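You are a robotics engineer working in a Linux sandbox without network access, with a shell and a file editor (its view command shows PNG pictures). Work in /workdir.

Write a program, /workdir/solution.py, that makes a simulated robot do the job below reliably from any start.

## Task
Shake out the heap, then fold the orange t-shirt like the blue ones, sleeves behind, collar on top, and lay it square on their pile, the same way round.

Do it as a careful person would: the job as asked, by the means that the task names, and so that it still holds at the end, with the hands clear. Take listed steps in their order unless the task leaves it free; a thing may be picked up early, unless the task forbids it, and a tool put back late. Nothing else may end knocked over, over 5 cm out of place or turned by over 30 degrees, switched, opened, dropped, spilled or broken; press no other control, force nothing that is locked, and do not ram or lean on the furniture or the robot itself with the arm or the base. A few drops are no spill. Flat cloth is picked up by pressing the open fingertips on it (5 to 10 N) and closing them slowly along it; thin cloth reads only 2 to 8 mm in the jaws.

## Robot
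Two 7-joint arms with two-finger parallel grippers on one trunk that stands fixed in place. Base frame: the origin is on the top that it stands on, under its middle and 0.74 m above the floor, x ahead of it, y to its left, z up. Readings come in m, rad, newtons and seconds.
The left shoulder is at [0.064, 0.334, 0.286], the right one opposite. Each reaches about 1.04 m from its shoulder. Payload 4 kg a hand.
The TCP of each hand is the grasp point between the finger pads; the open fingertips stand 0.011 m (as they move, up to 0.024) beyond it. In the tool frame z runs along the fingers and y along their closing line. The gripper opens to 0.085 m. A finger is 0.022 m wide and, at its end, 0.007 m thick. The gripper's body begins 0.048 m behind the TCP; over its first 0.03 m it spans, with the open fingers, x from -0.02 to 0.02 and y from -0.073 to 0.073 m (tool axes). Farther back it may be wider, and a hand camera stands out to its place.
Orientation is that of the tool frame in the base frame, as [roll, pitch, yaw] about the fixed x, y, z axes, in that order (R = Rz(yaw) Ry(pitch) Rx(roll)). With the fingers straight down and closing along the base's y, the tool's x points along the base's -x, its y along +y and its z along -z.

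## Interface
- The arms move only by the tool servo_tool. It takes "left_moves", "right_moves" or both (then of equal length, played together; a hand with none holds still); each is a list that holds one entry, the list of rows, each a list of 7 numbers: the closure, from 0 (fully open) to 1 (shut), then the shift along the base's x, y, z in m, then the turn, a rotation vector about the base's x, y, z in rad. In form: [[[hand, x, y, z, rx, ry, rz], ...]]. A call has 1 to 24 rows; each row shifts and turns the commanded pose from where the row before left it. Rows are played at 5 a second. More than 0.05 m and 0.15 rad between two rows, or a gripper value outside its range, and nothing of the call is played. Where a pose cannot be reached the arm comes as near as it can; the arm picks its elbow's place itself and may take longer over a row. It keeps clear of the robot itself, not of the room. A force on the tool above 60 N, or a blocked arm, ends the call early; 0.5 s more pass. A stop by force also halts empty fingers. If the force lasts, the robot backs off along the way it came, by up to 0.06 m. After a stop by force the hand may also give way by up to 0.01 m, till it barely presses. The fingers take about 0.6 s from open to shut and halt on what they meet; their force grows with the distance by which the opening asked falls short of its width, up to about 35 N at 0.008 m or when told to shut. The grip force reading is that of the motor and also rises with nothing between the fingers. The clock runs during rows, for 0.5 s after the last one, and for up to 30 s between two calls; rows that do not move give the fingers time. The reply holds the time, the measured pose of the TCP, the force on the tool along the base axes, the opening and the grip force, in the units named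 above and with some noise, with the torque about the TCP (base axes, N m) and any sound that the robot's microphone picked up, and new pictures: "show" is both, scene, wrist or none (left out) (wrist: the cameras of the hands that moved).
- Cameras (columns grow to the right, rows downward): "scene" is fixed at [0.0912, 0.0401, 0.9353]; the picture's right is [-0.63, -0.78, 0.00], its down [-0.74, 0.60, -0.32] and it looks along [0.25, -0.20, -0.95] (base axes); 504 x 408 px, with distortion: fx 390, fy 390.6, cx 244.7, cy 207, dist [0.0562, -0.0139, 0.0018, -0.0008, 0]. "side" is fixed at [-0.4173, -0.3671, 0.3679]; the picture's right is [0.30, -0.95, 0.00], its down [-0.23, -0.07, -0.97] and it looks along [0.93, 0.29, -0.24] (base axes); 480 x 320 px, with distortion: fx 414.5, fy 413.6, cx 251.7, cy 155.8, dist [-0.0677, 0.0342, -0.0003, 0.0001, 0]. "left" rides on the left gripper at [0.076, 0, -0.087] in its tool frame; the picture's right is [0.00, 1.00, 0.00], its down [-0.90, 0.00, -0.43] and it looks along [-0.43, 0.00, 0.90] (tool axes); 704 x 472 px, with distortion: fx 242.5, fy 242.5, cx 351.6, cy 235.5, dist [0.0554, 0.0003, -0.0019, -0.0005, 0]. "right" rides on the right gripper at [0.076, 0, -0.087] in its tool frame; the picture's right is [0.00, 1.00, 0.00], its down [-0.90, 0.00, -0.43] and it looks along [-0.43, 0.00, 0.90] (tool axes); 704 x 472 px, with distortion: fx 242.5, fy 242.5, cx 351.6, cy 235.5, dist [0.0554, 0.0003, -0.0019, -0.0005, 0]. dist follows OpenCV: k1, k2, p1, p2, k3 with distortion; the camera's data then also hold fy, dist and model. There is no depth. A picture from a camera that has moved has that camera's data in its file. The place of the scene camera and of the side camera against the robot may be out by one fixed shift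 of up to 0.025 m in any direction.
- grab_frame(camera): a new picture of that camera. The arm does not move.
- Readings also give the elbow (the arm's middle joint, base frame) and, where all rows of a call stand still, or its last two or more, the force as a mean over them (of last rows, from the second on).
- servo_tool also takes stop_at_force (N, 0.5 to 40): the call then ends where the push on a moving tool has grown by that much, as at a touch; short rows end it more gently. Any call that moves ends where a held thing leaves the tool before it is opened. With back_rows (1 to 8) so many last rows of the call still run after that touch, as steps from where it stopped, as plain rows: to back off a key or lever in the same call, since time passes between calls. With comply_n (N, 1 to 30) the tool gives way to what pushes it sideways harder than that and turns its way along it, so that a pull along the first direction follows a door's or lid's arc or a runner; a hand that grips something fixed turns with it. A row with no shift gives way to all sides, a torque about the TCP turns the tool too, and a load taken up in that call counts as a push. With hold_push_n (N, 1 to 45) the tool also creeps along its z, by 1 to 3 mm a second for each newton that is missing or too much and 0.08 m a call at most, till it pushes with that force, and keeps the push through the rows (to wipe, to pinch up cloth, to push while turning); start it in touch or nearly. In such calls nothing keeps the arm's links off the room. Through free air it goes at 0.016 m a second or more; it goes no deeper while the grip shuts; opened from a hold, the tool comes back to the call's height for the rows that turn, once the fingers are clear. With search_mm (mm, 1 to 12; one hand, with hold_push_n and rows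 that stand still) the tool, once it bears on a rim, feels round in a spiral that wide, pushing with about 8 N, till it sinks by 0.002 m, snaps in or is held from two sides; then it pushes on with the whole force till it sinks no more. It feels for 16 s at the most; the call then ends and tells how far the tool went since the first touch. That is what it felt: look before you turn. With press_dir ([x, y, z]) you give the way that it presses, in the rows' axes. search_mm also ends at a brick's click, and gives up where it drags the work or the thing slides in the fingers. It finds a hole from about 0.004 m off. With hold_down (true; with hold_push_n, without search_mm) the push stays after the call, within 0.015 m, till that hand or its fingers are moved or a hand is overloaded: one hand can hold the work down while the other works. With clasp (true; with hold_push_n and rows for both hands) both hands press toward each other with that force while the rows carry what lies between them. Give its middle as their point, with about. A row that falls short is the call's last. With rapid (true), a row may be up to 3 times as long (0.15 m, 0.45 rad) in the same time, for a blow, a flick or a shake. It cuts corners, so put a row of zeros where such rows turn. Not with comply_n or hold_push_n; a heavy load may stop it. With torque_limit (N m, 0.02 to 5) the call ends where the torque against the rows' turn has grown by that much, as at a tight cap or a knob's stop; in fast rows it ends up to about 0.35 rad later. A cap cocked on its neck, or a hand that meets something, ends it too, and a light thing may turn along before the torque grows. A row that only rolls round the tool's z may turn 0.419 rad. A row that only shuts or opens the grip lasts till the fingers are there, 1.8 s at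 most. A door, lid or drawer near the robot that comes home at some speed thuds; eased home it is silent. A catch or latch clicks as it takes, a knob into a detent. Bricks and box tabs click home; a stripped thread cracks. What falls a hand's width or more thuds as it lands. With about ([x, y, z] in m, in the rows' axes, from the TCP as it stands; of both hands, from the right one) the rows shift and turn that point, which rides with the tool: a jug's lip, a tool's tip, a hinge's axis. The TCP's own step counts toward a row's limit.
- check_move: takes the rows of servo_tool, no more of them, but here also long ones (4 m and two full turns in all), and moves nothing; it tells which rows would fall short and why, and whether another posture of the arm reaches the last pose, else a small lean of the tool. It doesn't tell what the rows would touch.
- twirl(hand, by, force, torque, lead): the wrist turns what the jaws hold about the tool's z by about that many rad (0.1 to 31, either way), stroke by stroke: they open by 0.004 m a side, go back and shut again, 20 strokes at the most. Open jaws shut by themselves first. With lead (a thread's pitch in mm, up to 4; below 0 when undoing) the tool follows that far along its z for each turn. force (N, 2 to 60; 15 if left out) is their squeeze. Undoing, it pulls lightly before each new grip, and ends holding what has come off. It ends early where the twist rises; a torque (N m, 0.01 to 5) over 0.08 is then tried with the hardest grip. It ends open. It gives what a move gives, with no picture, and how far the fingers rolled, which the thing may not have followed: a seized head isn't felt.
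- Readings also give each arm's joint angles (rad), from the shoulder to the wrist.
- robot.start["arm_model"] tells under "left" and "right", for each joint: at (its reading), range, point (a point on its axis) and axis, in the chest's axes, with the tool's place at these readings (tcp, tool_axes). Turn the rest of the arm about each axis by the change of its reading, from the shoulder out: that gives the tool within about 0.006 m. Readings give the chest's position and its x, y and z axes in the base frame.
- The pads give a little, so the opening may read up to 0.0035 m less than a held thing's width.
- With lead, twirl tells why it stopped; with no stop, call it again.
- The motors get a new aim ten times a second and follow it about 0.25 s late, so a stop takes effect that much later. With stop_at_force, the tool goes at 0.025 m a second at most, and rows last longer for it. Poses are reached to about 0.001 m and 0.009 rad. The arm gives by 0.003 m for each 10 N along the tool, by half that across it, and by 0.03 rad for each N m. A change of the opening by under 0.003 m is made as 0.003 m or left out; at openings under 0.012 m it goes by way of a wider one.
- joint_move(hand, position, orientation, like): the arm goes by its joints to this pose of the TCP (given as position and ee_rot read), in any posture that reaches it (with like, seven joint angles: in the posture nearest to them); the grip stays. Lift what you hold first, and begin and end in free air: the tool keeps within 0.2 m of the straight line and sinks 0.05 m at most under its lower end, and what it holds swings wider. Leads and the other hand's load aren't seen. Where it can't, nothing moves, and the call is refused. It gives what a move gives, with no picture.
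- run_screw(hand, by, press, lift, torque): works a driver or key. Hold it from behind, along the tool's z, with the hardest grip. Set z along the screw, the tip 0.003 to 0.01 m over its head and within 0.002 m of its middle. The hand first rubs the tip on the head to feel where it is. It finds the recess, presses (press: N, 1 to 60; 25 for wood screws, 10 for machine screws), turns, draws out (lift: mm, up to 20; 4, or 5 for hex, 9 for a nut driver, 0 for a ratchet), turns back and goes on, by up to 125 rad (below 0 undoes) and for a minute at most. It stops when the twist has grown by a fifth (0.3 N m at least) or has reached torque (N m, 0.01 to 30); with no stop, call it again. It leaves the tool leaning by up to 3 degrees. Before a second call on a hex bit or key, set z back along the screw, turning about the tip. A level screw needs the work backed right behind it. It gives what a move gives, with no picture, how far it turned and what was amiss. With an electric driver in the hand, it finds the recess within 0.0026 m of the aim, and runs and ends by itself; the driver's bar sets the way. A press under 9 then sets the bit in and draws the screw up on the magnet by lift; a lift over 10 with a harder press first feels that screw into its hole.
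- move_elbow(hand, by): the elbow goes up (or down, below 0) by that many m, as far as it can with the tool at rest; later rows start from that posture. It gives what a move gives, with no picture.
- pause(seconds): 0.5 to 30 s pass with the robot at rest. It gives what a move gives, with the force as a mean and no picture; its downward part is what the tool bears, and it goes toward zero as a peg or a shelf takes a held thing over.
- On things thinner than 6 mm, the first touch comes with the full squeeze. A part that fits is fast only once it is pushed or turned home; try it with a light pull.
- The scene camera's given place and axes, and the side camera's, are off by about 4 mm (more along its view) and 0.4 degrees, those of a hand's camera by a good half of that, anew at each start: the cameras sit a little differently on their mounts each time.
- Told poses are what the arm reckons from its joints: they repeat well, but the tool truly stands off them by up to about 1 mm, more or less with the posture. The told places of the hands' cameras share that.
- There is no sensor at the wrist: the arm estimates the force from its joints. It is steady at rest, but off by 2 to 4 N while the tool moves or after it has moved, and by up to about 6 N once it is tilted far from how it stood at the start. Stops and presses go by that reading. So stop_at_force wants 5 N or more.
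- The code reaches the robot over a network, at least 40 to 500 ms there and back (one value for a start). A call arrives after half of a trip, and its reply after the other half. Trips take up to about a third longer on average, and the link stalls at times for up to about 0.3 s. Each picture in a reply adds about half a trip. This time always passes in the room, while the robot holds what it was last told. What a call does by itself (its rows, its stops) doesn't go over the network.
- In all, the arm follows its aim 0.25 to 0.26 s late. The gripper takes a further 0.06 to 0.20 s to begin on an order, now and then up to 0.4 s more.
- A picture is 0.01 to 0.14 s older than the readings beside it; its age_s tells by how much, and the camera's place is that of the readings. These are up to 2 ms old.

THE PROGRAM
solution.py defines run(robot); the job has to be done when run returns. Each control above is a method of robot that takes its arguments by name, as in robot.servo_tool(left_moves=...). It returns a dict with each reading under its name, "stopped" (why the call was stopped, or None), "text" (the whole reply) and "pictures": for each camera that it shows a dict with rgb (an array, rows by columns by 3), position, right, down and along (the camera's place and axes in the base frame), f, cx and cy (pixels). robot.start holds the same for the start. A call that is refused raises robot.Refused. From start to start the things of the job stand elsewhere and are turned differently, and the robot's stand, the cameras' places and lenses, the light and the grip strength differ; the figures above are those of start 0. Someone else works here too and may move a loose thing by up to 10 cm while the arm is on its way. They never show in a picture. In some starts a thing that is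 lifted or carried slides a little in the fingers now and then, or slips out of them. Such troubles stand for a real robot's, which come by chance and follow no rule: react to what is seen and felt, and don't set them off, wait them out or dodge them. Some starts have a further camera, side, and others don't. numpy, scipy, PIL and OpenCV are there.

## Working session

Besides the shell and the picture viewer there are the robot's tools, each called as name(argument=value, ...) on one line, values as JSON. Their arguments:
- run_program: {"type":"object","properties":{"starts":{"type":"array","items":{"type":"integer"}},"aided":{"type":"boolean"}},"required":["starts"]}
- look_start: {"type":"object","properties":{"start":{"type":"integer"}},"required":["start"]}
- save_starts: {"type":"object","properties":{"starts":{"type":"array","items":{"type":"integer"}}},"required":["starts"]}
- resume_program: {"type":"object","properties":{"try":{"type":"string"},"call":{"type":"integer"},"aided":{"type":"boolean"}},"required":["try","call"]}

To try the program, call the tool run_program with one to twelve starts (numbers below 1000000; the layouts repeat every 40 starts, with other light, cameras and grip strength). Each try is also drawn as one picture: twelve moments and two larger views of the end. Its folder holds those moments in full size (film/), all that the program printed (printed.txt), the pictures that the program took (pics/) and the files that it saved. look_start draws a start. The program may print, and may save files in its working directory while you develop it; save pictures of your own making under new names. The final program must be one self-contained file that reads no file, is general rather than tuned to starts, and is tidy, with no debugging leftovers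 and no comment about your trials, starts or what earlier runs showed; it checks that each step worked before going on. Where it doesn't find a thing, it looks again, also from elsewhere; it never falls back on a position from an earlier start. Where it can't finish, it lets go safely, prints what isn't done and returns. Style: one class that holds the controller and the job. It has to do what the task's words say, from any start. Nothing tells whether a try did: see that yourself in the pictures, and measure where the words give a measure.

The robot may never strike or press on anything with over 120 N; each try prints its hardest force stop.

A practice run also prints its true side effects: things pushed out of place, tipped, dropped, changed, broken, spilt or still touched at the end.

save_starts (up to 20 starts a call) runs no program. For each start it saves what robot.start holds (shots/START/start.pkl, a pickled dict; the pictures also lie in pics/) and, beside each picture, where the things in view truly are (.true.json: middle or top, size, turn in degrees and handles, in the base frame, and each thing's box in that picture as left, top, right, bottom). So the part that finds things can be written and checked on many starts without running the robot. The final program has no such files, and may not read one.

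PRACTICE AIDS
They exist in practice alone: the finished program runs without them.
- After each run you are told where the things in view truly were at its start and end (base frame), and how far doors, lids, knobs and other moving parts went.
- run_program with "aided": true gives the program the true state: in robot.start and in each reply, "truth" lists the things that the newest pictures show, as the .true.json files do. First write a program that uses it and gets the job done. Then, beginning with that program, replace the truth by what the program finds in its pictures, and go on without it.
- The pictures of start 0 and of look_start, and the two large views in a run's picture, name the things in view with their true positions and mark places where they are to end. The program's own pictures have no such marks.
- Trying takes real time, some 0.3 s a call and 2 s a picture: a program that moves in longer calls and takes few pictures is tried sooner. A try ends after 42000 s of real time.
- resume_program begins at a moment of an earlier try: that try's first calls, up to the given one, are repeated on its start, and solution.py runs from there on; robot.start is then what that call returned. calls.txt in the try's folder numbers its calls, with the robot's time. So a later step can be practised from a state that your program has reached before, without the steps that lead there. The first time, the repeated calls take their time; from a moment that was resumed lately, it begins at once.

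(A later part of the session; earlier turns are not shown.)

```bash
cd /workdir; cat dev/p/3_vision.py
```

```text
    # Seeing

    def view(self, camera, height=None):
        """Take a picture, redraw it from above and sort its colours."""
        picture = self.robot.grab_frame(camera=camera)["pictures"][camera]
        eye = np.array(picture["position"], float)
        level = self.ground(GRID) + 0.005 if height is None else np.full(GRID.shape[:2], height)
        rays = np.dstack([GRID, level]) - eye
        x, y, depth = (rays @ np.array(picture[axis]) for axis in ("right", "down", "along"))
        x, y = x / np.maximum(depth, 0.01), y / np.maximum(depth, 0.01)
        k1, k2, p1, p2, k3 = picture.get("dist", np.zeros(5))
        r2 = np.minimum(x * x + y * y, 4)
        scale = 1 + r2 * (k1 + r2 * (k2 + r2 * k3))
        column = (x * scale + 2 * p1 * x * y + p2 * (r2 + 2 * x * x)) * picture["f"] + picture["cx"]
        row = ((y * scale + 2 * p2 * x * y + p1 * (r2 + 2 * y * y))
               * picture.get("fy", picture["f"]) + picture["cy"])
        rows, columns = picture["rgb"].shape[:2]
        seen = (r2 < 4) & (column > 2) & (column < columns - 3) & (row > 2) & (row < rows - 3)
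        seen &= ~self.hidden(camera, eye, rays[::4, ::4])
        if height is None:
            for z in (PILE_HEIGHT / 2, PILE_HEIGHT):
                passes = eye[XY] + rays[..., XY] * (z - eye[Z]) / rays[..., 2:]
                seen &= (level > z) | (self.pile_distance(passes) > -0.003)
        rgb = cv2.remap(picture["rgb"], column.astype(np.float32), row.astype(np.float32),
                        cv2.INTER_LINEAR)
        foot = eye[XY] - rays[..., XY] * eye[Z] / np.minimum(rays[..., 2:], -0.01)
        return self.sort_colours(camera, rgb, seen, lookup(self.edge_distance, foot) > 0.01)

    def sort_colours(self, camera, rgb, seen, inland):
        """Sort cells by their colour against that of the table.

        Bright light pales the shirt to the colour of the floor, so the limit for orange
        goes lower than that only inland, where there is table behind it.
        """
        shade = np.log(cv2.GaussianBlur(rgb, (3, 3), 0) + 8.0)
        colour = np.dstack([shade[..., 0] - shade[..., 1], shade[..., 2] - shade[..., 1],
                            shade[..., 1]])
        green = seen & (colour[..., 0] < -0.06) & (colour[..., 1] < 0.02) & (shade[..., 1] > 4)
        if green.sum() < 500:
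            green = np.ones_like(seen)
        tint = self.tint.setdefault(camera, np.median(colour[green][:, :2], 0))
        level = np.median(colour[green][:, 2])
        red, blue, light = np.moveaxis(colour - [*tint, level], -1, 0)
        warmth = red - blue
        seen = seen & ~grown(despeckled((light < -0.6) & (abs(warmth) < 0.3), 0.004), 0.004)
        warm = warmth[~grown(~(seen & inland & (warmth > 0.15)), 0.008)]
        pale = np.percentile(warm, 10) if len(warm) else 0.5
        orange = seen & (warmth > np.where(inland, np.clip(0.55 * pale, 0.15, 0.42),
                                           np.clip(0.8 * pale, 0.42, 0.55)))
        white = (seen & ~orange & (warmth > -0.42) & (red > 0.08)
                 & (light > min(0.2, np.log(240) - level)))
        return View(rgb, warmth, seen, table=seen & ~orange & (abs(red) < 0.11) & (abs(blue) < 0.11),
                    orange=orange, blue=seen & (warmth < -0.2), white=white)

    def hidden(self, camera, eye, rays):
        """The cells that the robot hides from a camera."""
        balls = [STAND]
        for hand in HANDS:
            arm = np.c_[self.limbs(hand, self.at[hand]), ARM_RADII]
            balls.append(arm[len(HAND_BALLS):] if hand == camera else arm)
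        balls = np.concatenate(balls)
        offsets = balls[:, :3] - eye
        along = unit(rays) @ offsets.T
        blocked = (along > 0) & ((offsets ** 2).sum(1) - along ** 2 < balls[:, 3] ** 2)
        return np.kron(blocked.any(-1), np.ones((4, 4), bool))

    def hold_camera_over(self, centre, points=None, height=0.55):
        """Bring a hand's camera over a place and park the other hand. Returns the hand."""
        choices = []
        for hand, turn, tilt, drop in itertools.product(
                HANDS, np.arange(-1.5, 1.6, 0.5), (0, 0.2), (0, 0.05, 0.1, 0.15)):
            yaw = heading(centre - SHOULDER[hand][XY]) + turn
            ahead = towards(yaw)
            goal = pose(centre + ahead * ((height - drop) * np.tan(0.13 - tilt) - 0.076 + 0.087 * tilt),
                        height - drop - 0.087 - 0.076 * tilt, yaw, -ahead * tilt)
            depth = 0 if points is None else np.ptp(points @ ahead)
            cost = (self.strain(hand, goal[None])[0] + 12 * drop + 3 * tilt + 8 * depth
                    + 0.3 * abs(turn) + self.tangle_with_parked(hand, goal))
            choices.append((cost, hand, goal))
        _, hand, goal = min(choices, key=lambda choice: choice[0])
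        self.travel({hand: goal, OTHER[hand]: self.parked(OTHER[hand])})
        for each in HANDS:
            self.square_arm(each)
        self.play({hand: [self.at[hand]]})
        return hand

    def tangle_with_parked(self, hand, goal):
        poses = {hand: goal, OTHER[hand]: self.parked(OTHER[hand])}
        return self.crowding(poses["left"][None], poses["right"][None])[0, 0]

    @staticmethod
    def table_top(views):
        """The outline of the table in all views, less the floor that the first two see in it."""
        top = hull(np.any([largest(despeckled(view.table, 0.012)) for view in views], 0)
                   | (norm(GRID, axis=-1) < 0.06))
        seen, known = np.any([
            (view.seen, view.table | view.blue | grown(largest(despeckled(
                view.orange & ~grown(~top, 0.02), 0.006)), 0.03)) for view in views[:2]], 0)
        floor = despeckled(seen & ~known, 0.004) & grown(~top, 0.06)
        return ndimage.binary_fill_holes(largest(top & ~floor))

    def survey(self):
        """Find the table top, the heap and the pile."""
        for hand in HANDS:
            self.square_arm(hand)
        for reach, spread in ((0.38, 0.28), (0.3, 0.2), (0.42, 0.4)):
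            self.travel({hand: pose((reach, spread * SIDE[hand]), 0.44) for hand in HANDS})
            self.play({"left": [self.at["left"]]})
            views = [self.view(hand, 0.0) for hand in HANDS]
            self.travel({hand: self.parked(hand) for hand in HANDS})
            views.append(self.view("scene", 0.0))
            top = self.table_top(views)
            heap, pile = (max((largest(despeckled(getattr(view, colour) & top, 0.006))
                               for view in views), key=area) for colour in ("orange", "blue"))
            if area(heap) > 0.003 and area(pile) > 0.003:
                self.edge_distance = CELL * (ndimage.distance_transform_edt(top)
                                             - ndimage.distance_transform_edt(~top))
                self.ease = {hand: self.ease_map(hand) for hand in HANDS}
                self.centre = GRID[heap].mean(0)
                if self.find_pile(GRID[pile].mean(0)):
                    return
        raise Setback("the heap or the pile is not to be seen")

    def find_pile(self, near):
        """Measure the pile from straight above, unless a part of it is covered.

        Its print lies at the end of the fold, opposite the collar.
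        """
        for _ in range(3):
            view = self.view(self.hold_camera_over(near, height=0.48), PILE_HEIGHT - 0.006)
            blue = self.blue_mask(view)
            if area(blue) < 0.003:
                continue
            centre, sides, angle = cv2.minAreaRect(GRID[blue].astype(np.float32))
            centre, offset = np.array(centre), norm(centre - near)
            near = centre
            star = largest(despeckled(view.white & hull(blue), 0.004))
            if offset < 0.04:
                if not (star.any() and 0.175 < min(sides) < 0.21 < max(sides) < 0.26):
                    return False
                collar = towards(np.radians(angle + 90 * (sides[1] > sides[0])))
                collar *= np.sign(collar @ (centre - GRID[star].mean(0)))
                self.pile = Pile(centre, collar, np.sort(sides) + PILE_RIM)
                self.edge_distance = np.maximum(self.edge_distance, 0.025 - self.pile_distance(GRID))
                self.places.clear()
                return True
        return False

    def pile_distance(self, points):
        """How far points lie outside the pile; negative on it."""
        if self.pile is None:
            return np.ones(points.shape[:-1])
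        beyond = abs(local(self.pile.centre, self.pile.collar, points)) - self.pile.size / 2
        return norm(np.maximum(beyond, 0), axis=-1) + np.minimum(beyond.max(-1), 0)

    def ground(self, points):
        return PILE_HEIGHT * (self.pile_distance(points) < 0)

    def shirt_mask(self, view):
        """The shirt, and its print if that shows."""
        orange = despeckled(view.orange & (self.edge_distance > -0.004), 0.002)
        labels, count = ndimage.label(despeckled(view.white & hull(largest(orange)), 0.002))
        star = np.zeros_like(orange)
        for label in range(1, count + 1):
            patch = labels == label
            rim = grown(patch, 0.008) & ~grown(patch, 0.002)
            if rim.any() and orange[rim].mean() > 0.4 and view.blue[rim].mean() < 0.08:
                star |= patch
        mask = largest(orange | (grown(star, 0.004) & hull(largest(orange))))
        return ndimage.binary_fill_holes(mask), star

    def look(self, expected=None, height=None):
        """Find the shirt, from more than one place if a part of it is out of sight."""
        centre = self.centre if expected is None else expected.mean(0)
        merged = None
        for attempt in range(5):
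            view = self.view(self.hold_camera_over(centre, expected), height)
            if not attempt and self.pile_has_moved(view):
                self.find_pile(GRID[self.blue_mask(view)].mean(0))
                view = self.view(self.hold_camera_over(centre, expected), height)
            if merged is not None:
                fill = view.seen & ~merged.seen
                view = View(np.where(fill[..., None], view.rgb, merged.rgb),
                            *(np.where(fill, new, old) for new, old in zip(view[1:], merged[1:])))
            mask, star = self.shirt_mask(view)
            if area(mask) < 0.004:
                merged, expected = None, None
                centre = np.array([0.28, 0.2 * (attempt % 3 - 1)])
                continue
            unseen = grown(mask, 0.006) & ~view.seen & (UPRIGHT_DISTANCE > 0.09)
            self.centre = GRID[mask].mean(0)
            if merged is not None or (area(unseen) < 2e-4 and norm(self.centre - centre) < 0.1):
                outline = GRID[mask & ~ndimage.binary_erosion(mask)]
                return Cloth(mask, GRID[mask], outline, star, view)
            if norm(self.centre - centre) < 0.1:
                merged, centre = view, (GRID[unseen].mean(0) + self.centre) / 2
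            else:
                centre = self.centre
        raise Setback("the shirt is not to be seen")

    def blue_mask(self, view):
        return largest(despeckled(view.blue & (self.edge_distance > 0), 0.004))

    def pile_has_moved(self, view):
        distance = self.pile_distance(GRID)
        return area(self.blue_mask(view)) > 0.003 and (
            area(self.blue_mask(view) & (distance > 0.045)) > 0.001
            or area(despeckled(view.table & (distance < -0.025), 0.004)) > 0.001)

    def still_there(self, cloth, hand, point):
        """Whether a hovering hand sees the shirt where it lay before."""
        view = self.view(hand)
        inside = ~grown(~cloth.mask, 0.02) & (norm(GRID - point, axis=-1) < 0.2)
        return area(despeckled(inside & (view.table | view.blue), 0.004)) < 0.0005

    # Recognising how the shirt lies

    @staticmethod
    def thumbnail(mask, spot, ahead):
        """A coarse picture of a mask around a cell, with a direction upward."""
        axes = 4 * np.array([-left_of(ahead), ahead])[:, ::-1].T
        warp = np.c_[axes, np.array(spot)[::-1] - axes @ [39.5, 39.5]]
        flags = cv2.INTER_LINEAR | cv2.WARP_INVERSE_MAP
        soft = cv2.blur(mask.astype(np.float32), (5, 5))
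        return cv2.warpAffine(soft, warp, (80, 80), flags=flags).ravel()

    def folded_shapes(self):
        """The outlines of the shirt folded once, along any line, and where that line is."""
        pictures, layouts = [], []
        for normal in towards(np.radians(np.arange(0, 360, 5))):
            extent = (OUTLINE @ normal).max()
            for flap in np.arange(0, extent - normal @ (0, LENGTH / 2), 0.015):
                origin = normal * (extent - flap)
                outline = local(origin, normal, OUTLINE) / CELL
                picture = np.zeros((280, 480), np.uint8)
                for mirror in (1, -1):
                    cells = outline * (-1, mirror) + (240, 280)
                    cv2.fillPoly(picture, [np.int32(cells * 16)], 1, shift=4)
                moments = cv2.moments(picture)
                row, column = np.array([moments["m01"], moments["m10"]]) / moments["m00"]
                pictures.append(self.thumbnail(picture, (row, column), np.array([1.0, 0.0])))
                layouts.append((origin, normal, np.array([240 - column, row - 280]) * CELL))
        return np.array(pictures), layouts

    def recognise(self, cloth, drag):
        """Match the shirt, just laid down along a direction, to one folded once.

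        Its corners and its cuffs, left before right as seen from above, are None where one
        is covered, and so is the face that is up where the flap may cover the print.
        """
        pictures, layouts = self.shapes
        centre = cloth.points.mean(0)
        aheads = towards(heading(drag) + np.radians(np.arange(-20, 21, 2.5)))
        seen = np.array([self.thumbnail(cloth.mask, (centre - GRID[0, 0]) / CELL, ahead)
                         for ahead in aheads])
        common = pictures @ seen.T
        match = common / ((pictures ** 2).sum(1)[:, None] + (seen ** 2).sum(1) - common)
        starred = area(cloth.star) > 0.0003
        if starred:
            stars = np.array([self.folded(layout, STAR) for layout in layouts])
            found = local(centre, aheads, GRID[cloth.star].mean(0))
            match -= np.maximum(cdist(stars, found) - 0.045, 0)
        index, turn = np.unravel_index(match.argmax(), match.shape)
        origin, normal, _ = layout = layouts[index]

        def at(point):
            return place(centre, aheads[turn], self.folded(layout, point))

        def covered(point):
            twin = point - 2 * ((point - origin) @ normal) * normal
            return cv2.pointPolygonTest(OUTLINE.astype(np.float32), tuple(twin), True)

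        def landmarks(points, least, most):
            found = []
            for point in points:
                inside = point + 0.06 * unit(np.array([0, 0.23]) - point)
                tip = self.tip_near(cloth, at(point), unit(at(point) - at(inside)))
                if tip is None or covered(point) > 0.028:
                    return None
                found.append(tip)
            return found if least < norm(found[0] - found[1]) < most else None

        face_up = None if covered(STAR) > 0 else False
        if starred or self.print_peeps_out(cloth):
            face_up = bool((STAR - origin) @ normal < 0.02)
        return Shape(match[index, turn], face_up,
                     landmarks(CORNERS, 0.19, 0.345), landmarks(CUFFS, 0.15, 0.5))

    def print_peeps_out(self, cloth):
        inside = ~grown(~cloth.mask, 0.008) & (self.edge_distance > 0.02) & ~cloth.view.table
        warmth = cloth.view.warmth[inside & cloth.view.seen]
        return np.sum(warmth < 0.62 * np.percentile(warmth, 10)) >= 6

    @staticmethod
    def folded(layout, points):
        """Where points of the flat shirt come to lie, from the middle of the folded one."""
        origin, normal, middle = layout
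        points = local(origin, normal, points)
        points[..., 1] = -abs(points[..., 1])
        return points - middle

    @staticmethod
    def tip_near(cloth, point, outward):
        """The point of the outline that sticks out farthest near a place, if it is a tip."""
        near = cloth.outline[norm(cloth.outline - point, axis=1) < 0.055]
        if not len(near):
            return None
        tip = near[np.argmax(near @ outward)]
        sharp = area(norm(cloth.points - tip, axis=1) < 0.03) < 0.46 * np.pi * 0.03 ** 2
        return tip if sharp else None

    def meets_pile(self, cloth):
        return self.pile_distance(cloth.outline).min() < 0.02

    def free_side(self, middle, ahead):
        """1 or -1 as the right or the left side of the shirt is turned away from the pile."""
        return 1 if local(middle, ahead, self.pile.centre)[0] < 0 else -1

    def fit_flat(self, cloth, collar):
        """Bend the outline of the flat shirt onto the one seen.

        Returns the middle of the hem, the direction to the collar and the share of the
        outline that is where it should be, but for the sleeves and a side against the pile.
        """
        samples = RIM[(RIM[:, 1] < 0.22) | (abs(RIM[:, 0]) < 0.115)]
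        if self.meets_pile(cloth):
            side = self.free_side(cloth.points.mean(0), collar)
            samples = samples[(samples[:, 0] * side > -0.06) | (samples[:, 1] < 0.03)]

        def basis(points):
            x, y = points[:, 0], points[:, 1] - LENGTH / 2
            return np.c_[np.ones_like(x), x, y, 5 * x * y, 5 * y * y]

        start = place(cloth.points.mean(0), collar, samples - (0, 0.21))
        rigid = np.linalg.lstsq(basis(samples), start, rcond=None)[0]
        terms, stiffness = rigid, np.diag([0, 0.02, 0.02, 0.05, 0.05])
        for reach in np.geomspace(0.04, 0.008, 40):
            guess = basis(samples) @ terms
            distances = cdist(guess, cloth.outline)
            nearest, miss = cloth.outline[distances.argmin(1)], distances.min(1)
            visible = (lookup(self.edge_distance, guess) > 0.004) & lookup(cloth.view.seen, guess)
            weighted = basis(samples).T * visible / (1 + (miss / reach) ** 4)
            prior = np.vstack([terms[0], unit(terms[1:3]), np.zeros((2, 2))])
            terms = np.linalg.solve(weighted @ basis(samples) + stiffness,
                                    weighted @ nearest + stiffness @ prior)
        hem, waist, neck = basis(np.array([(0, 0), (0, 0.13), (0, LENGTH)])) @ terms
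        ahead = unit(neck - waist)
        sizes = norm(terms[1:3], axis=1)
        share = np.mean(miss[visible] < 0.012) * (0.9 < sizes.min() and sizes.max() < 1.1)
        return Flat(neck + ahead * ((hem - neck) @ ahead), ahead, share)

    @staticmethod
    def side_edge(cloth, flat, side, rows, width=0.008):
        """How far out the shirt reaches on one side, around each of some rows."""
        x, y = local(flat.hem, flat.ahead, cloth.points).T
        return np.array([(side * x)[abs(y - row) < width].max() for row in rows])

    @staticmethod
    def end_edge(cloth, flat, columns):
        """How far the shirt reaches at the end of its collar, around each of some columns."""
        x, y = local(flat.hem, flat.ahead, cloth.points).T
        return np.array([y[abs(x - column) < 0.008].max() for column in columns])

    def fit_fold(self, cloth, flat, side):
        """The axes of the shirt, from the edge of a side that is folded in.

        Where too little is folded in, half of that is left to make the strip wider.
        """
        rows = np.linspace(0.05, 0.33, 8)
        errors = self.side_edge(cloth, flat, side, rows, 0.016) - fold_line(rows)
        slope, offset = np.polyfit(rows, errors, 1)
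        if abs(slope) > 0.2 or abs(offset + 0.2 * slope) > 0.04:
            raise Setback("a side is not folded in straight")
        spare = np.median(errors[:4] + self.side_edge(cloth, flat, -side, rows[:4])) - HALF_WIDTH
        offset -= np.clip(spare / 2, 0, 0.01)
        return Flat(place(flat.hem, flat.ahead, (side * offset, 0)),
                    unit(place(0, flat.ahead, (side * slope, 1))), flat.share)

    def fit_strip(self, cloth, flat):
        """The axes of the shirt with its sides folded in, and the share of it that is even."""
        y = local(flat.hem, flat.ahead, cloth.points)[:, 1]
        rows = np.linspace(y.min() + 0.04, y.max() - 0.07, 14)
        right, left = (self.side_edge(cloth, flat, side, rows, 0.004) for side in (1, -1))
        slope, offset = np.polyfit(rows, (right - left) / 2, 1)
        hem = np.percentile(y, 2) - 0.004
        even = abs(right + left - 2 * fold_line(rows - hem)) < 0.029
        return Flat(place(flat.hem, flat.ahead, (offset + slope * hem, hem)),
                    unit(place(0, flat.ahead, (slope, 1))),
                    even.mean() * (abs(y.max() - hem - LENGTH) < 0.04))

    def overhang(self, hand, flat, side):
        """How far outside the fold line the fold is seen, beside the hand that is making it."""
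        view = self.view(hand, 0.014)
        rows = local(flat.hem, flat.ahead, self.at[hand][XY])[1] + np.arange(-0.07, 0.071, 0.01)
        columns = np.arange(0.05, 0.17, CELL)
        found = []
        for row in rows[(rows > 0.015) & (rows < 0.375)]:
            cells = place(flat.hem, flat.ahead, np.c_[side * columns, np.full(len(columns), row)])
            edge = columns[lookup(view.orange, cells)].max(initial=0)
            if edge and lookup(view.table, cells)[columns < edge + 0.014].any():
                found.append(edge + 0.004 - fold_line(row))
        return np.median(found) if len(found) > 1 else 0.0

    def landed(self):
        """How far the hem end reaches to the left and right of the middle of the pile."""
        views = [self.view(hand, PILE_HEIGHT + 0.008) for hand in HANDS]
        x, y = np.moveaxis(local(self.pile.centre, self.pile.collar, GRID), -1, 0)
        shirt = (np.any([view.orange for view in views], 0) & (abs(x) < 0.16) & (abs(y - 0.075) < 0.06)
                 & np.all([view.orange | ~view.seen for view in views], 0))
        shirt = largest(despeckled(shirt, 0.004))
        return np.percentile(x[shirt], (0.5, 99.5)) if shirt.any() else np.zeros(2)
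```

```bash
cd /workdir; cat dev/p/4_plan.py; cat dev/p/2_motion.py
```

```text
    # Planning

    def footing(self, points):
        """A penalty for fingertips at the table's edge, at the pile's edge or by the stand."""
        from_pile = self.pile_distance(points)
        return (excess(0.008 - lookup(self.edge_distance, points), 0.005)
                + excess(np.minimum(0.02 - from_pile, from_pile + 0.018), 0.002)
                + excess(0.07 - lookup(UPRIGHT_DISTANCE, points), 0.005))

    def clutter(self, points):
        """A penalty for cloth that would not lie on free table, a slight one if only just."""
        gaps = np.array([lookup(self.edge_distance, points), points[..., 0] + 0.04,
                         np.maximum(self.pile_distance(points), -0.05),
                         1.5 * (lookup(UPRIGHT_DISTANCE, points) - 0.058)])
        return (excess(0.018 - gaps, 0.012) + excess(0.11 - gaps, 0.09)).sum(0)

    @staticmethod
    def sweep(spot, grasps):
        """From the point of a pinch to the middle of the open jaws."""
        across = left_of(towards(grasps[..., YAW]))
        outward = np.sign(across @ towards(spot.out))[..., None] * across
        return outward * spot.at_edge * spot.gap / 2

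    def grasps(self, hand, spot):
        """Poses in which a hand can end a pinch, the best few either way round, and costs."""
        turn, tilt, shift, flip = np.array(list(itertools.product(
            np.linspace(-1, 1, 7) * (0.39 if spot.at_edge else 0.9), np.linspace(-0.48, 0.48, 9),
            np.arange(0, spot.leeway + 0.001, 0.013), (0, np.pi)))).T
        arm = heading(spot.point - SHOULDER[hand][XY])
        yaw = arm + wrap(spot.out + spot.at_edge * np.pi / 2 + turn + flip - arm)
        points = spot.point - shift[:, None] * towards(spot.out)
        lean = towards(yaw) * tilt[:, None]
        z = self.ground(points) + 0.0255 * np.cos(tilt) + 0.008 * abs(tilt) - 0.0012 * spot.at_edge
        poses = moved(np.zeros((len(yaw), 7)), points + 0.022 * lean, z, yaw, lean)
        middle, jaw = points + self.sweep(spot, poses), left_of(towards(yaw)) * spot.gap / 2
        costs = (self.strain(hand, poses) + 12 * tilt ** 2 + (shift / 0.012) ** 2
                 + (15 if spot.at_edge else 3) * turn ** 2
                 + self.footing(middle + jaw) + self.footing(middle - jaw)
                 + 200 * (self.ground(middle + jaw) != self.ground(middle - jaw)))
        best = [np.argsort(np.where(flip == way, costs, np.inf))[:16] for way in (0, np.pi)]
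        return [(poses[chosen], costs[chosen]) for chosen in best]

    def grasp_choices(self, spots):
        """The best grasps of the hands on their spots, for each way round of the hands."""
        options = [self.grasps(hand, spots[hand]) if hand in spots
                   else [(self.parked(hand)[None], np.zeros(1))] for hand in HANDS]
        for (left, left_costs), (right, right_costs) in itertools.product(*options):
            costs = left_costs[:, None] + right_costs + self.crowding(left, right)
            first, second = np.unravel_index(costs.argmin(), costs.shape)
            yield costs.min(), {"left": left[first], "right": right[second]}

    def plan(self, spots, choices, ways):
        """Choose hands and grasps for spots, and the best of some choices of what follows.

        `choices(hands)` lists costs and choices; `ways(spots, grasps, choice)` gives the
        hands' ways for one of them.
        """
        options = []
        for hands in itertools.permutations(HANDS, len(spots)):
            taken = dict(zip(hands, spots))
            options += [(cost + extra, taken, grasps, choice)
                        for cost, grasps in self.grasp_choices(taken)
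                        for extra, choice in choices(hands)]
        best = Plan(IMPOSSIBLE, None, None, None)
        for cost, taken, grasps, choice in sorted(options, key=lambda option: option[0])[:40]:
            if cost < best.cost - 0.5:
                cost += self.route(ways(taken, grasps, choice), grasps)[0]
                if cost < best.cost:
                    best = Plan(cost, taken, grasps, choice)
        return best

    def rate_lays(self, hold, hands):
        """Lays all over the table with rough costs: of the room, of later pinches, of the lay."""
        ends = GRID[::8, ::8][(self.edge_distance[::8, ::8] > 0.02) & (GRID[::8, ::8, 0] > 0.04)]
        index, angle, sides = (part.ravel() for part in np.meshgrid(
            np.arange(len(ends)), np.radians(np.arange(0, 360, 7.5)), np.arange(len(hold.sides))))
        side, room = np.array(hold.sides, float)[sides].T
        end, drag = ends[index], towards(angle)

        def at(x, y):
            return place(end, drag, np.c_[x * side, np.full(len(side), y)])

        def reach(level, places):
            cost = sum(lookup(self.ease[hand][level], places[hand]) for hand in places)
            if level == 0:
                cost += sum(np.minimum(self.footing(point), 30) for point in places.values())
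            return cost + (tangle(places["left"], places["right"]) if len(places) == 2 else 0)

        clutter = self.clutter(GRID)
        for half, front, rear, weight in hold.boxes:
            for x, y in itertools.product(np.linspace(-half, half, int(half / 0.025) + 2),
                                          np.linspace(front, rear, int((front - rear) / 0.05) + 2)):
                room += weight * lookup(clutter, at(x, y))
            keep = room < room.min() + 60
            end, drag, side, room = end[keep], drag[keep], side[keep], room[keep]
        for upright in UPRIGHTS:
            x, y = local(end, drag, upright).T
            room += excess(-np.max([abs(x) - hold.span / 2 - 0.01, y - 0.065, -y - hold.drop], 0), 0.006)
        later = sum(np.min([reach(0, dict(zip(order, (at(*pair.first), at(*pair.second)))))
                            for order in ORDERS[:2 - pair.handed]], 0) for pair in hold.pairs)
        effort = sum(reach(level, {hand: at(x * hold.span, -back)
                                   for hand, x in zip(hands, (-0.5, 0.5))}) / 2
                     for level, back in ((2, hold.drop + 0.02), (1, hold.drop / 2), (0, 0)))
        return Lay(end, drag, side), room, later, effort

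    def later_cost(self, hold, lay):
        """The cost of the pinches that follow a lay, if the shirt lands a little askew."""
        total = 0
        for drag in towards(heading(lay.drag) + np.array([-0.06, 0.06])):
            if hold == BY_THE_HEM:
                flat = Flat(lay.end + 0.02 * drag, -drag, 1)
                total += sum(min(50, cost) for cost in self.fold_costs(place(*flat[:2], RIM), flat))
                continue
            for pair in hold.pairs:
                points = np.array(pair[:2])
                outs = [pair.out] * 2 if pair.out else points - points.mean(0)
                points, outs = (place(0, drag, np.multiply(part, (lay.side, 1)))
                                for part in (points, outs))
                spots = [Spot(lay.end + point, heading(out), bool(pair.out), 0.045)
                         for point, out in zip(points, outs)]
                total += min(50, *(cost for order in ORDERS[:2 - pair.handed]
                                   for cost, _ in self.grasp_choices(dict(zip(order, spots)))))
        return total / 2

    def lay_places(self, hold, hands):
        """The best few lays with their costs, the first hand holding the first point."""
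        if (hold, hands) not in self.places:
            lays, room, later, effort = self.rate_lays(hold, hands)

            def unlike(index):
                return (norm(lays.end - lays.end[index], axis=1) + abs(lays.side - lays.side[index])
                        + 0.2 * norm(lays.drag - lays.drag[index], axis=1))

            rough, exact = room + later + effort, np.full(len(room), np.inf)
            for count in range(30):
                best = rough.argmin()
                if rough[best] > exact.min() + 12 - count:
                    break
                exact[best] = room[best] + effort[best] + self.later_cost(
                    hold, Lay(*(part[best] for part in lays)))
                rough[unlike(best) < 0.025 + 0.03 * (exact[best] < rough[best] + 6)] = np.inf
            self.places[hold, hands] = [
                (exact[index] - effort[index], Lay(*(part[index] for part in lays)))
                for index in np.argsort(exact)[:7] if np.isfinite(exact[index])]
        return self.places[hold, hands]

    @staticmethod
    def hang_poses(spots, grasps, lay, span, splay, path):
        """Poses along a lay, whose path lists the distance back, the height and the pitch.

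        The hands turn so that what they hold points outward, and ahead by `splay`; without
        it they turn with the line between them. A wrist near its stop gives up some of that.
        """
        back, z, pitch = np.array(path).T
        give = np.inf if len(spots) == 1 else 0.15 if splay is None else 0.8
        ways = {}
        for hand, x in zip(spots, (-lay.side, lay.side)):
            grasp = grasps[hand]
            points = place(lay.end, lay.drag, np.c_[np.full(len(back), x * span / 2), -back])
            if len(spots) == 2:
                line = SIDE[hand] * (grasp[XY] - grasps[OTHER[hand]][XY])
                turn = bearing(-x * SIDE[hand] * left_of(lay.drag)) - bearing(line)
            else:
                turn = np.diff(heading(np.array([grasp[XY], lay.end]) - SHOULDER[hand][XY]))[0]
            if splay is not None:
                out = heading(lay.drag) - x * (np.pi / 2 - splay)
                turn += np.clip(wrap(out - spots[hand].out - turn), -1.2, 1.2)
            arm = heading(points - SHOULDER[hand][XY])
            yaw = grasp[YAW] + turn
            yaw += np.clip(np.clip(yaw - arm, 0.35 - YAW_RANGE, YAW_RANGE - 0.35) + arm - yaw,
                           -give, give)
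            ways[hand] = moved(np.zeros((len(back), 7)), points, z, yaw, pitch[:, None] * lay.drag)
        return ways

    @staticmethod
    def carry(starts, goals):
        """Ways that lift what the hands hold and turn it about its middle to new poses."""
        shares, rises = np.array([(0, 0.12), (0.1, 0.5), (0.3, 0.85), (0.55, 1), (0.8, 1), (1, 1)]).T
        middles = np.array([np.mean([poses[hand][XY] for hand in goals], 0)
                            for poses in (starts, goals)])
        ways = {}
        for hand, goal in goals.items():
            start = starts[hand]
            arms = SIDE[hand] * (np.array([start[XY], goal[XY]]) - middles)
            arms = (np.interp(shares, (0, 1), norm(arms, axis=1))[:, None]
                    * towards(np.interp(shares, (0, 1), bearing(arms))))
            ways[hand] = moved(start + shares[:, None] * (goal - start),
                               middles[0] + shares[:, None] * (middles[1] - middles[0])
                               + SIDE[hand] * arms, start[Z] + rises * (goal[Z] - start[Z]))
        return ways



class ShirtFolder:
    """Drives both arms through the job."""

    def __init__(self, robot):
        self.robot = robot
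        self.reading = robot.start
        self.at = {hand: self.measured(hand) for hand in HANDS}
        self.tint = {}
        self.edge_distance = np.zeros(GRID.shape[:2])
        self.ease = None
        self.pile = None
        self.places = {}
        self.shapes = self.folded_shapes()
        self.centre = None
        self.lays = []
        self.last = None
        self.missed = []
        self.setbacks = 0
        self.random = np.random.default_rng(0)

    # The model of the arms

    @staticmethod
    def limbs(hand, poses):
        """The centres of the balls that cover an arm with its elbow up."""
        lean, yaw = poses[..., LEAN], poses[..., YAW]
        tilt = norm(lean, axis=-1, keepdims=True)
        up = np.concatenate([lean * np.sinc(tilt / np.pi), np.cos(tilt)], -1)
        out = np.stack([np.cos(yaw), np.sin(yaw), 0 * yaw], -1)
        out -= (out * up).sum(-1, keepdims=True) / (1 + up[..., 2:]) * (up + [0, 0, 1])
        axes = np.stack([out, np.cross(up, out), up], -2)
        wrist = poses[..., XYZ] + HAND * up
        reach = norm(wrist - SHOULDER[hand], axis=-1, keepdims=True)
        ray = (wrist - SHOULDER[hand]) / reach
        along = np.minimum((UPPER_ARM ** 2 - FOREARM ** 2 + reach ** 2) / (2 * reach), UPPER_ARM)
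        elbow = (SHOULDER[hand] + ray * along
                 + unit([0, 0, 1] - ray * ray[..., 2:]) * np.sqrt(UPPER_ARM ** 2 - along ** 2))
        arm = ([wrist + (elbow - wrist) * share for share in (0.25, 0.5, 0.75, 1)]
               + [elbow + (SHOULDER[hand] - elbow) * share for share in (0.2, 0.4, 0.6, 0.8)])
        return np.concatenate([poses[..., None, XYZ] + HAND_BALLS[:, :3] @ axes,
                               np.stack(arm, -2)], -2)

    def strain(self, hand, poses):
        """How near each pose brings an arm to its limits, the stand or the room around."""
        balls = self.limbs(hand, poses)
        tip, wrist, elbow = balls[:, 0], balls[:, 7], balls[:, -5]
        reach = norm(wrist - SHOULDER[hand], axis=1)
        bend = np.arccos(np.clip((unit(wrist - elbow) * unit(tip - wrist)).sum(1), -1, 1))
        arm = wrist[:, XY] - SHOULDER[hand][XY]
        forearm = (wrist - elbow)[:, XY] - poses[:, LEAN] * (wrist - elbow)[:, Z, None]
        twist = poses[:, YAW] - heading(arm) - wrap(heading(forearm) - heading(arm))
        gaps = (cdist(balls.reshape(-1, 3), STAND[:, :3]).reshape(len(poses), -1, len(STAND))
                - ARM_RADII[:, None] - STAND[:, 3])
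        own = (norm(balls[:, :4, None] - balls[:, None, IN_UPPER_ARM], axis=-1)
               - ARM_RADII[:4, None] - ARM_RADII[IN_UPPER_ARM])
        gap = np.min([gaps[:, IN_HAND].min((1, 2)), gaps[:, :, :len(POST)].min((1, 2)),
                      own.min((1, 2)), (balls[:, 3:, 2] - ARM_RADII[3:]).min(1)], 0)
        in_plan = balls[:, IN_HAND, XY]
        astray = ARM_RADII[IN_HAND] + np.minimum(
            -lookup(self.edge_distance, in_plan) - 0.035,
            norm(in_plan - SHOULDER[hand][XY], axis=-1) - 0.46)
        return (excess(0.265 - reach, 0.006) + excess(reach - 0.7, 0.008)
                + excess(bend - 1.9, 0.04) + excess(abs(twist) - YAW_RANGE, 0.1)
                + excess(0.17 - norm(arm, axis=1), 0.02) + excess(abs(heading(arm)) - 1.7, 0.1)
                + excess(0.028 - gap, 0.007) + excess(0.012 - gap, 0.0007)
                + excess(astray.max(1), 0.007))

    def crowding(self, left, right):
        """How near the arms come to each other, for each pair of their poses."""
        distances = cdist(self.limbs("left", left).reshape(-1, 3),
                          self.limbs("right", right).reshape(-1, 3))
        gap = (distances.reshape(len(left), len(ARM_RADII), len(right), -1)
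               - ARM_RADII[:, None, None] - ARM_RADII).min((1, 3))
        crossing = np.minimum(tangle(left[:, None, XY], right[:, XY]), 12)
        return excess(0.035 - gap, 0.008) + excess(0.012 - gap, 0.0007) + crossing

    def ease_map(self, hand):
        """The least strain of a hand over the table, coarsely, at three heights."""
        places = GRID[::10, ::10].reshape(-1, 2)
        outward = unit(places - SHOULDER[hand][XY])
        poses = np.zeros((len(places), 7))
        maps = []
        for z in (0.03, 0.22, 0.42):
            costs = [3 * tilt ** 2 + self.strain(hand, moved(
                poses, places, z, heading(outward) + turn, outward * tilt))
                for tilt in np.arange(-0.8, 0.7, 0.16) for turn in (-1.5, 1.5)]
            coarse = np.minimum(np.min(costs, 0), 30).reshape(GRID[::10, ::10].shape[:2])
            maps.append(ndimage.map_coordinates(
                coarse, np.indices(GRID.shape[:2]) / 10, order=1, mode="nearest"))
        return maps

    # Moving

    def measured(self, hand):
        place_now = np.array(self.reading[hand + "_position"], float)
        turn = Rotation.from_euler("xyz", self.reading[hand + "_ee_rot"])
        up = -turn.apply([0, 0, 1])
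        lean = unit(up[XY]) * np.arccos(np.clip(up[Z], -1, 1))
        yaw = heading((Rotation.from_rotvec(np.r_[-left_of(lean), 0]) * turn).apply([1, 0, 0]))
        rough = (heading(place_now + HAND * up - SHOULDER[hand])
                 - SIDE[hand] * self.reading[hand + "_joint angles"][6])
        gap = 0.0 if self.reading[hand + "_grip_width"] < 0.012 else OPEN
        return pose(place_now[XY], place_now[Z], rough + wrap(yaw - rough), lean, gap)

    def holds(self, hand):
        return self.at[hand][GAP] == 0 and self.reading[hand + "_grip_width"] > HELD

    def route(self, ways, start=None, fixed_end=False):
        """Lean the hands along their ways so that the arms reach and keep clear.

        The leans given in the ways are wishes. Returns the cost and the new ways.
        """
        start = start or self.at
        ways = subdivided(start, ways, 0.14, 0.8)
        count = len(next(iter(ways.values())))
        options, costs = {}, {}
        for hand in HANDS:
            options[hand], costs[hand] = [start[hand][None]], [np.zeros(1)]
            for index in range(count):
                wish = ways[hand][index] if hand in ways else start[hand]
                if hand not in ways or (fixed_end and index == count - 1):
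                    poses = wish[None]
                else:
                    poses = moved(np.tile(wish, (len(LEANS), 1)), lean=LEANS + wish[LEAN])
                cost = self.strain(hand, poses) + 3 * ((poses - wish) ** 2).sum(1)
                best = np.argsort(cost)[:14]
                options[hand].append(poses[best])
                costs[hand].append(cost[best])
        total, links = np.zeros(1), []
        for index in range(1, count + 1):
            left, right = (8 * cdist(options[hand][index][:, LEAN],
                                     options[hand][index - 1][:, LEAN]) ** 2 for hand in HANDS)
            steps = left[:, None, :, None] + right[None, :, None, :]
            steps = steps.reshape(-1, len(total)) + total
            here = (self.crowding(options["left"][index], options["right"][index])
                    + costs["left"][index][:, None] + costs["right"][index])
            links.append(steps.argmin(1))
            total = steps.min(1) + here.ravel()
        state, chosen = total.argmin(), {hand: [] for hand in HANDS}
        for index in range(count, 0, -1):
            for hand, pick in zip(HANDS, divmod(state, len(options["right"][index]))):
                chosen[hand].insert(0, options[hand][index][pick])
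            state = links[index - 1][state]
        return total.min() / np.sqrt(count), {hand: np.array(chosen[hand]) for hand in ways}

    def play(self, ways, step=0.047, **options):
        """Move hands through lists of poses. Returns why they did not arrive, if so.

        A call ends at a row that falls short; the rest is played from where the hands are.
        """
        if step > 0.05:
            options["rapid"] = True
        patience, left_over = 5, True
        while left_over:
            ways = subdivided(self.at, ways, step, 0.42 if step > 0.05 else 0.14)
            moves = {}
            for hand, way in ways.items():
                part = np.vstack([self.at[hand], way[:24]])
                turns = (rotation(part[1:]) * rotation(part[:-1]).inv()).as_rotvec()
                rows = np.c_[np.clip(1 - part[1:, GAP] / OPEN, 0, 1),
                             np.diff(part[:, XYZ], axis=0), turns]
                moves[hand + "_moves"] = [rows.tolist()]
            self.reading = self.robot.servo_tool(**moves, **options)
            short = re.search(r"out of reach.*?row (\d+)", self.reading["text"])
            done = int(short[1]) if short else len(rows)
            aims = {hand: way[done - 1] for hand, way in ways.items()}
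            self.at.update(aims)
            self.take_stock(bool(short or self.reading["stopped"]))
            if self.reading["stopped"]:
                return self.reading["stopped"]
            ways = {hand: way[done:] for hand, way in ways.items()}
            left_over = len(next(iter(ways.values())))
            if short:
                patience -= 1
                miss = max(norm(self.at[hand][XYZ] - aims[hand][XYZ]) for hand in ways)
                if not patience or miss > (0.04 if left_over else 0.012):
                    return "an arm cannot go that way"
                self.raise_elbows()
        return None

    def take_stock(self, cut_short=False):
        """Adopt the measured poses, except where the commanded one is only loaded."""
        for hand, aim in self.at.items():
            now = self.measured(hand)
            loaded = aim[GAP] == 0 or aim[Z] < 0.075
            if cut_short or not loaded or norm(now[XYZ] - aim[XYZ]) > 0.009:
                self.at[hand] = moved(now, gap=aim[GAP])

    def move(self, ways, **options):
        """Play ways that have to run to their end and must not lose what is held."""
        holding = [hand for hand in ways if self.holds(hand) and ways[hand][-1][GAP] == 0]
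        stopped = self.play(ways, **options)
        if stopped:
            raise Setback(stopped)
        if not all(self.holds(hand) for hand in holding):
            raise Setback("the shirt slipped from the fingers")

    def arc(self, hand, goal, turning, tuck, height, leader):
        """A way round the shoulder, drawn in to `tuck`, after the leader's if there is one."""
        ends = np.array([self.at[hand], goal])
        arms = ends[:, XY] - SHOULDER[hand][XY]
        shares = np.linspace(0, 1, 7)
        if leader:
            shares = np.clip(np.linspace(0, 1.6, 10) - 0.6 * (hand != leader), 0, 1)
        radii = np.interp(shares, (0, 1), norm(arms, axis=1))
        radii -= np.maximum(radii - tuck, 0) * np.interp(shares, (0, 0.3, 0.7, 1), (0, 1, 1, 0))
        angles = np.interp(shares, (0, 1), heading(arms))
        way = ends[0] + shares[:, None] * (goal - ends[0])
        return np.vstack([moved(
            way, SHOULDER[hand][XY] + radii[:, None] * towards(angles), np.maximum(way[:, Z], height),
            angles + np.interp(shares, turning, ends[:, YAW] - heading(arms)), gap=goal[GAP]), goal])

    def hazard(self, ways):
        """How near the arms come to each other on their ways if one lags a little."""
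        ways = subdivided(self.at, ways, 0.045, 0.3)
        count = len(next(iter(ways.values())))
        left, right = (ways.get(hand, np.tile(self.at[hand], (count, 1))) for hand in HANDS)
        return np.tril(np.triu(self.crowding(left, right), -2), 2).max()

    def travel(self, goals, fixed_end=True):
        """Bring empty hands to poses by the least strained of some arcs, or by the next best."""
        arcs = list(itertools.product(((0, 1), (0, 0.4), (0.6, 1)), (1.0, 0.33), (0.17, 0.33),
                                      (None, *goals) if len(goals) == 2 else (None,)))
        for _ in range(3):
            self.raise_elbows()
            plans = []
            for arc in arcs:
                cost, ways = self.route({hand: self.arc(hand, goal, *arc)
                                         for hand, goal in goals.items()}, fixed_end=fixed_end)
                plans.append((cost + self.hazard(ways) + 0.1 * len(plans), arc, ways))
                if min(plan[0] for plan in plans) < 2 + 0.5 * len(plans):
                    break
            _, arc, ways = min(plans, key=lambda plan: plan[0])
            stopped = self.play(ways, step=0.11)
            if not stopped:
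                return
            arcs.remove(arc)
        raise Setback(stopped)

    def raise_elbows(self):
        """Undo the drift of the elbows from their upright planes, with the hands at rest.

        An upper arm that has rolled far would flip over, so it is unwound instead.
        """
        for hand in HANDS:
            if norm(self.limbs(hand, self.at[hand])[-5] - self.reading[hand + "_elbow"]) < 0.06:
                continue
            if abs(self.reading[hand + "_joint angles"][2]) < 1.2:
                try:
                    self.reading = self.robot.move_elbow(hand=hand, by=0.2)
                except self.robot.Refused:
                    continue
                self.take_stock()
            elif self.at[hand][Z] > 0.15 and not all(map(self.holds, HANDS)):
                self.square_arm(hand)

    def square_arm(self, hand):
        """Unwind the joints of an arm, in free air, to the posture that the model assumes."""
        if abs(self.reading[hand + "_joint angles"][2]) < 0.3:
            return
        here = self.at[hand]
        balls = self.limbs(hand, here) - SHOULDER[hand]
        arm = heading(balls[7])
        here = moved(here, yaw=np.clip(here[YAW], arm - 2.8, arm + 2.8))
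        upper, fore, tool = (np.arctan2(link[XY] @ towards(arm), link[Z]) for link in
                             (balls[-5], balls[7] - balls[-5], balls[0] - balls[7]))
        like = [-SIDE[hand] * arm, upper, 0, wrap(fore - upper), 0, wrap(tool - fore),
                SIDE[hand] * (arm - here[YAW])]
        try:
            self.reading = self.robot.joint_move(
                hand=hand, position=here[XYZ].tolist(), like=[float(q) for q in like],
                orientation=rotation(here).as_euler("xyz").tolist())
        except self.robot.Refused:
            return
        self.take_stock()

    @staticmethod
    def parked(hand):
        return pose((0.36, 0.5 * SIDE[hand]), 0.33)
```

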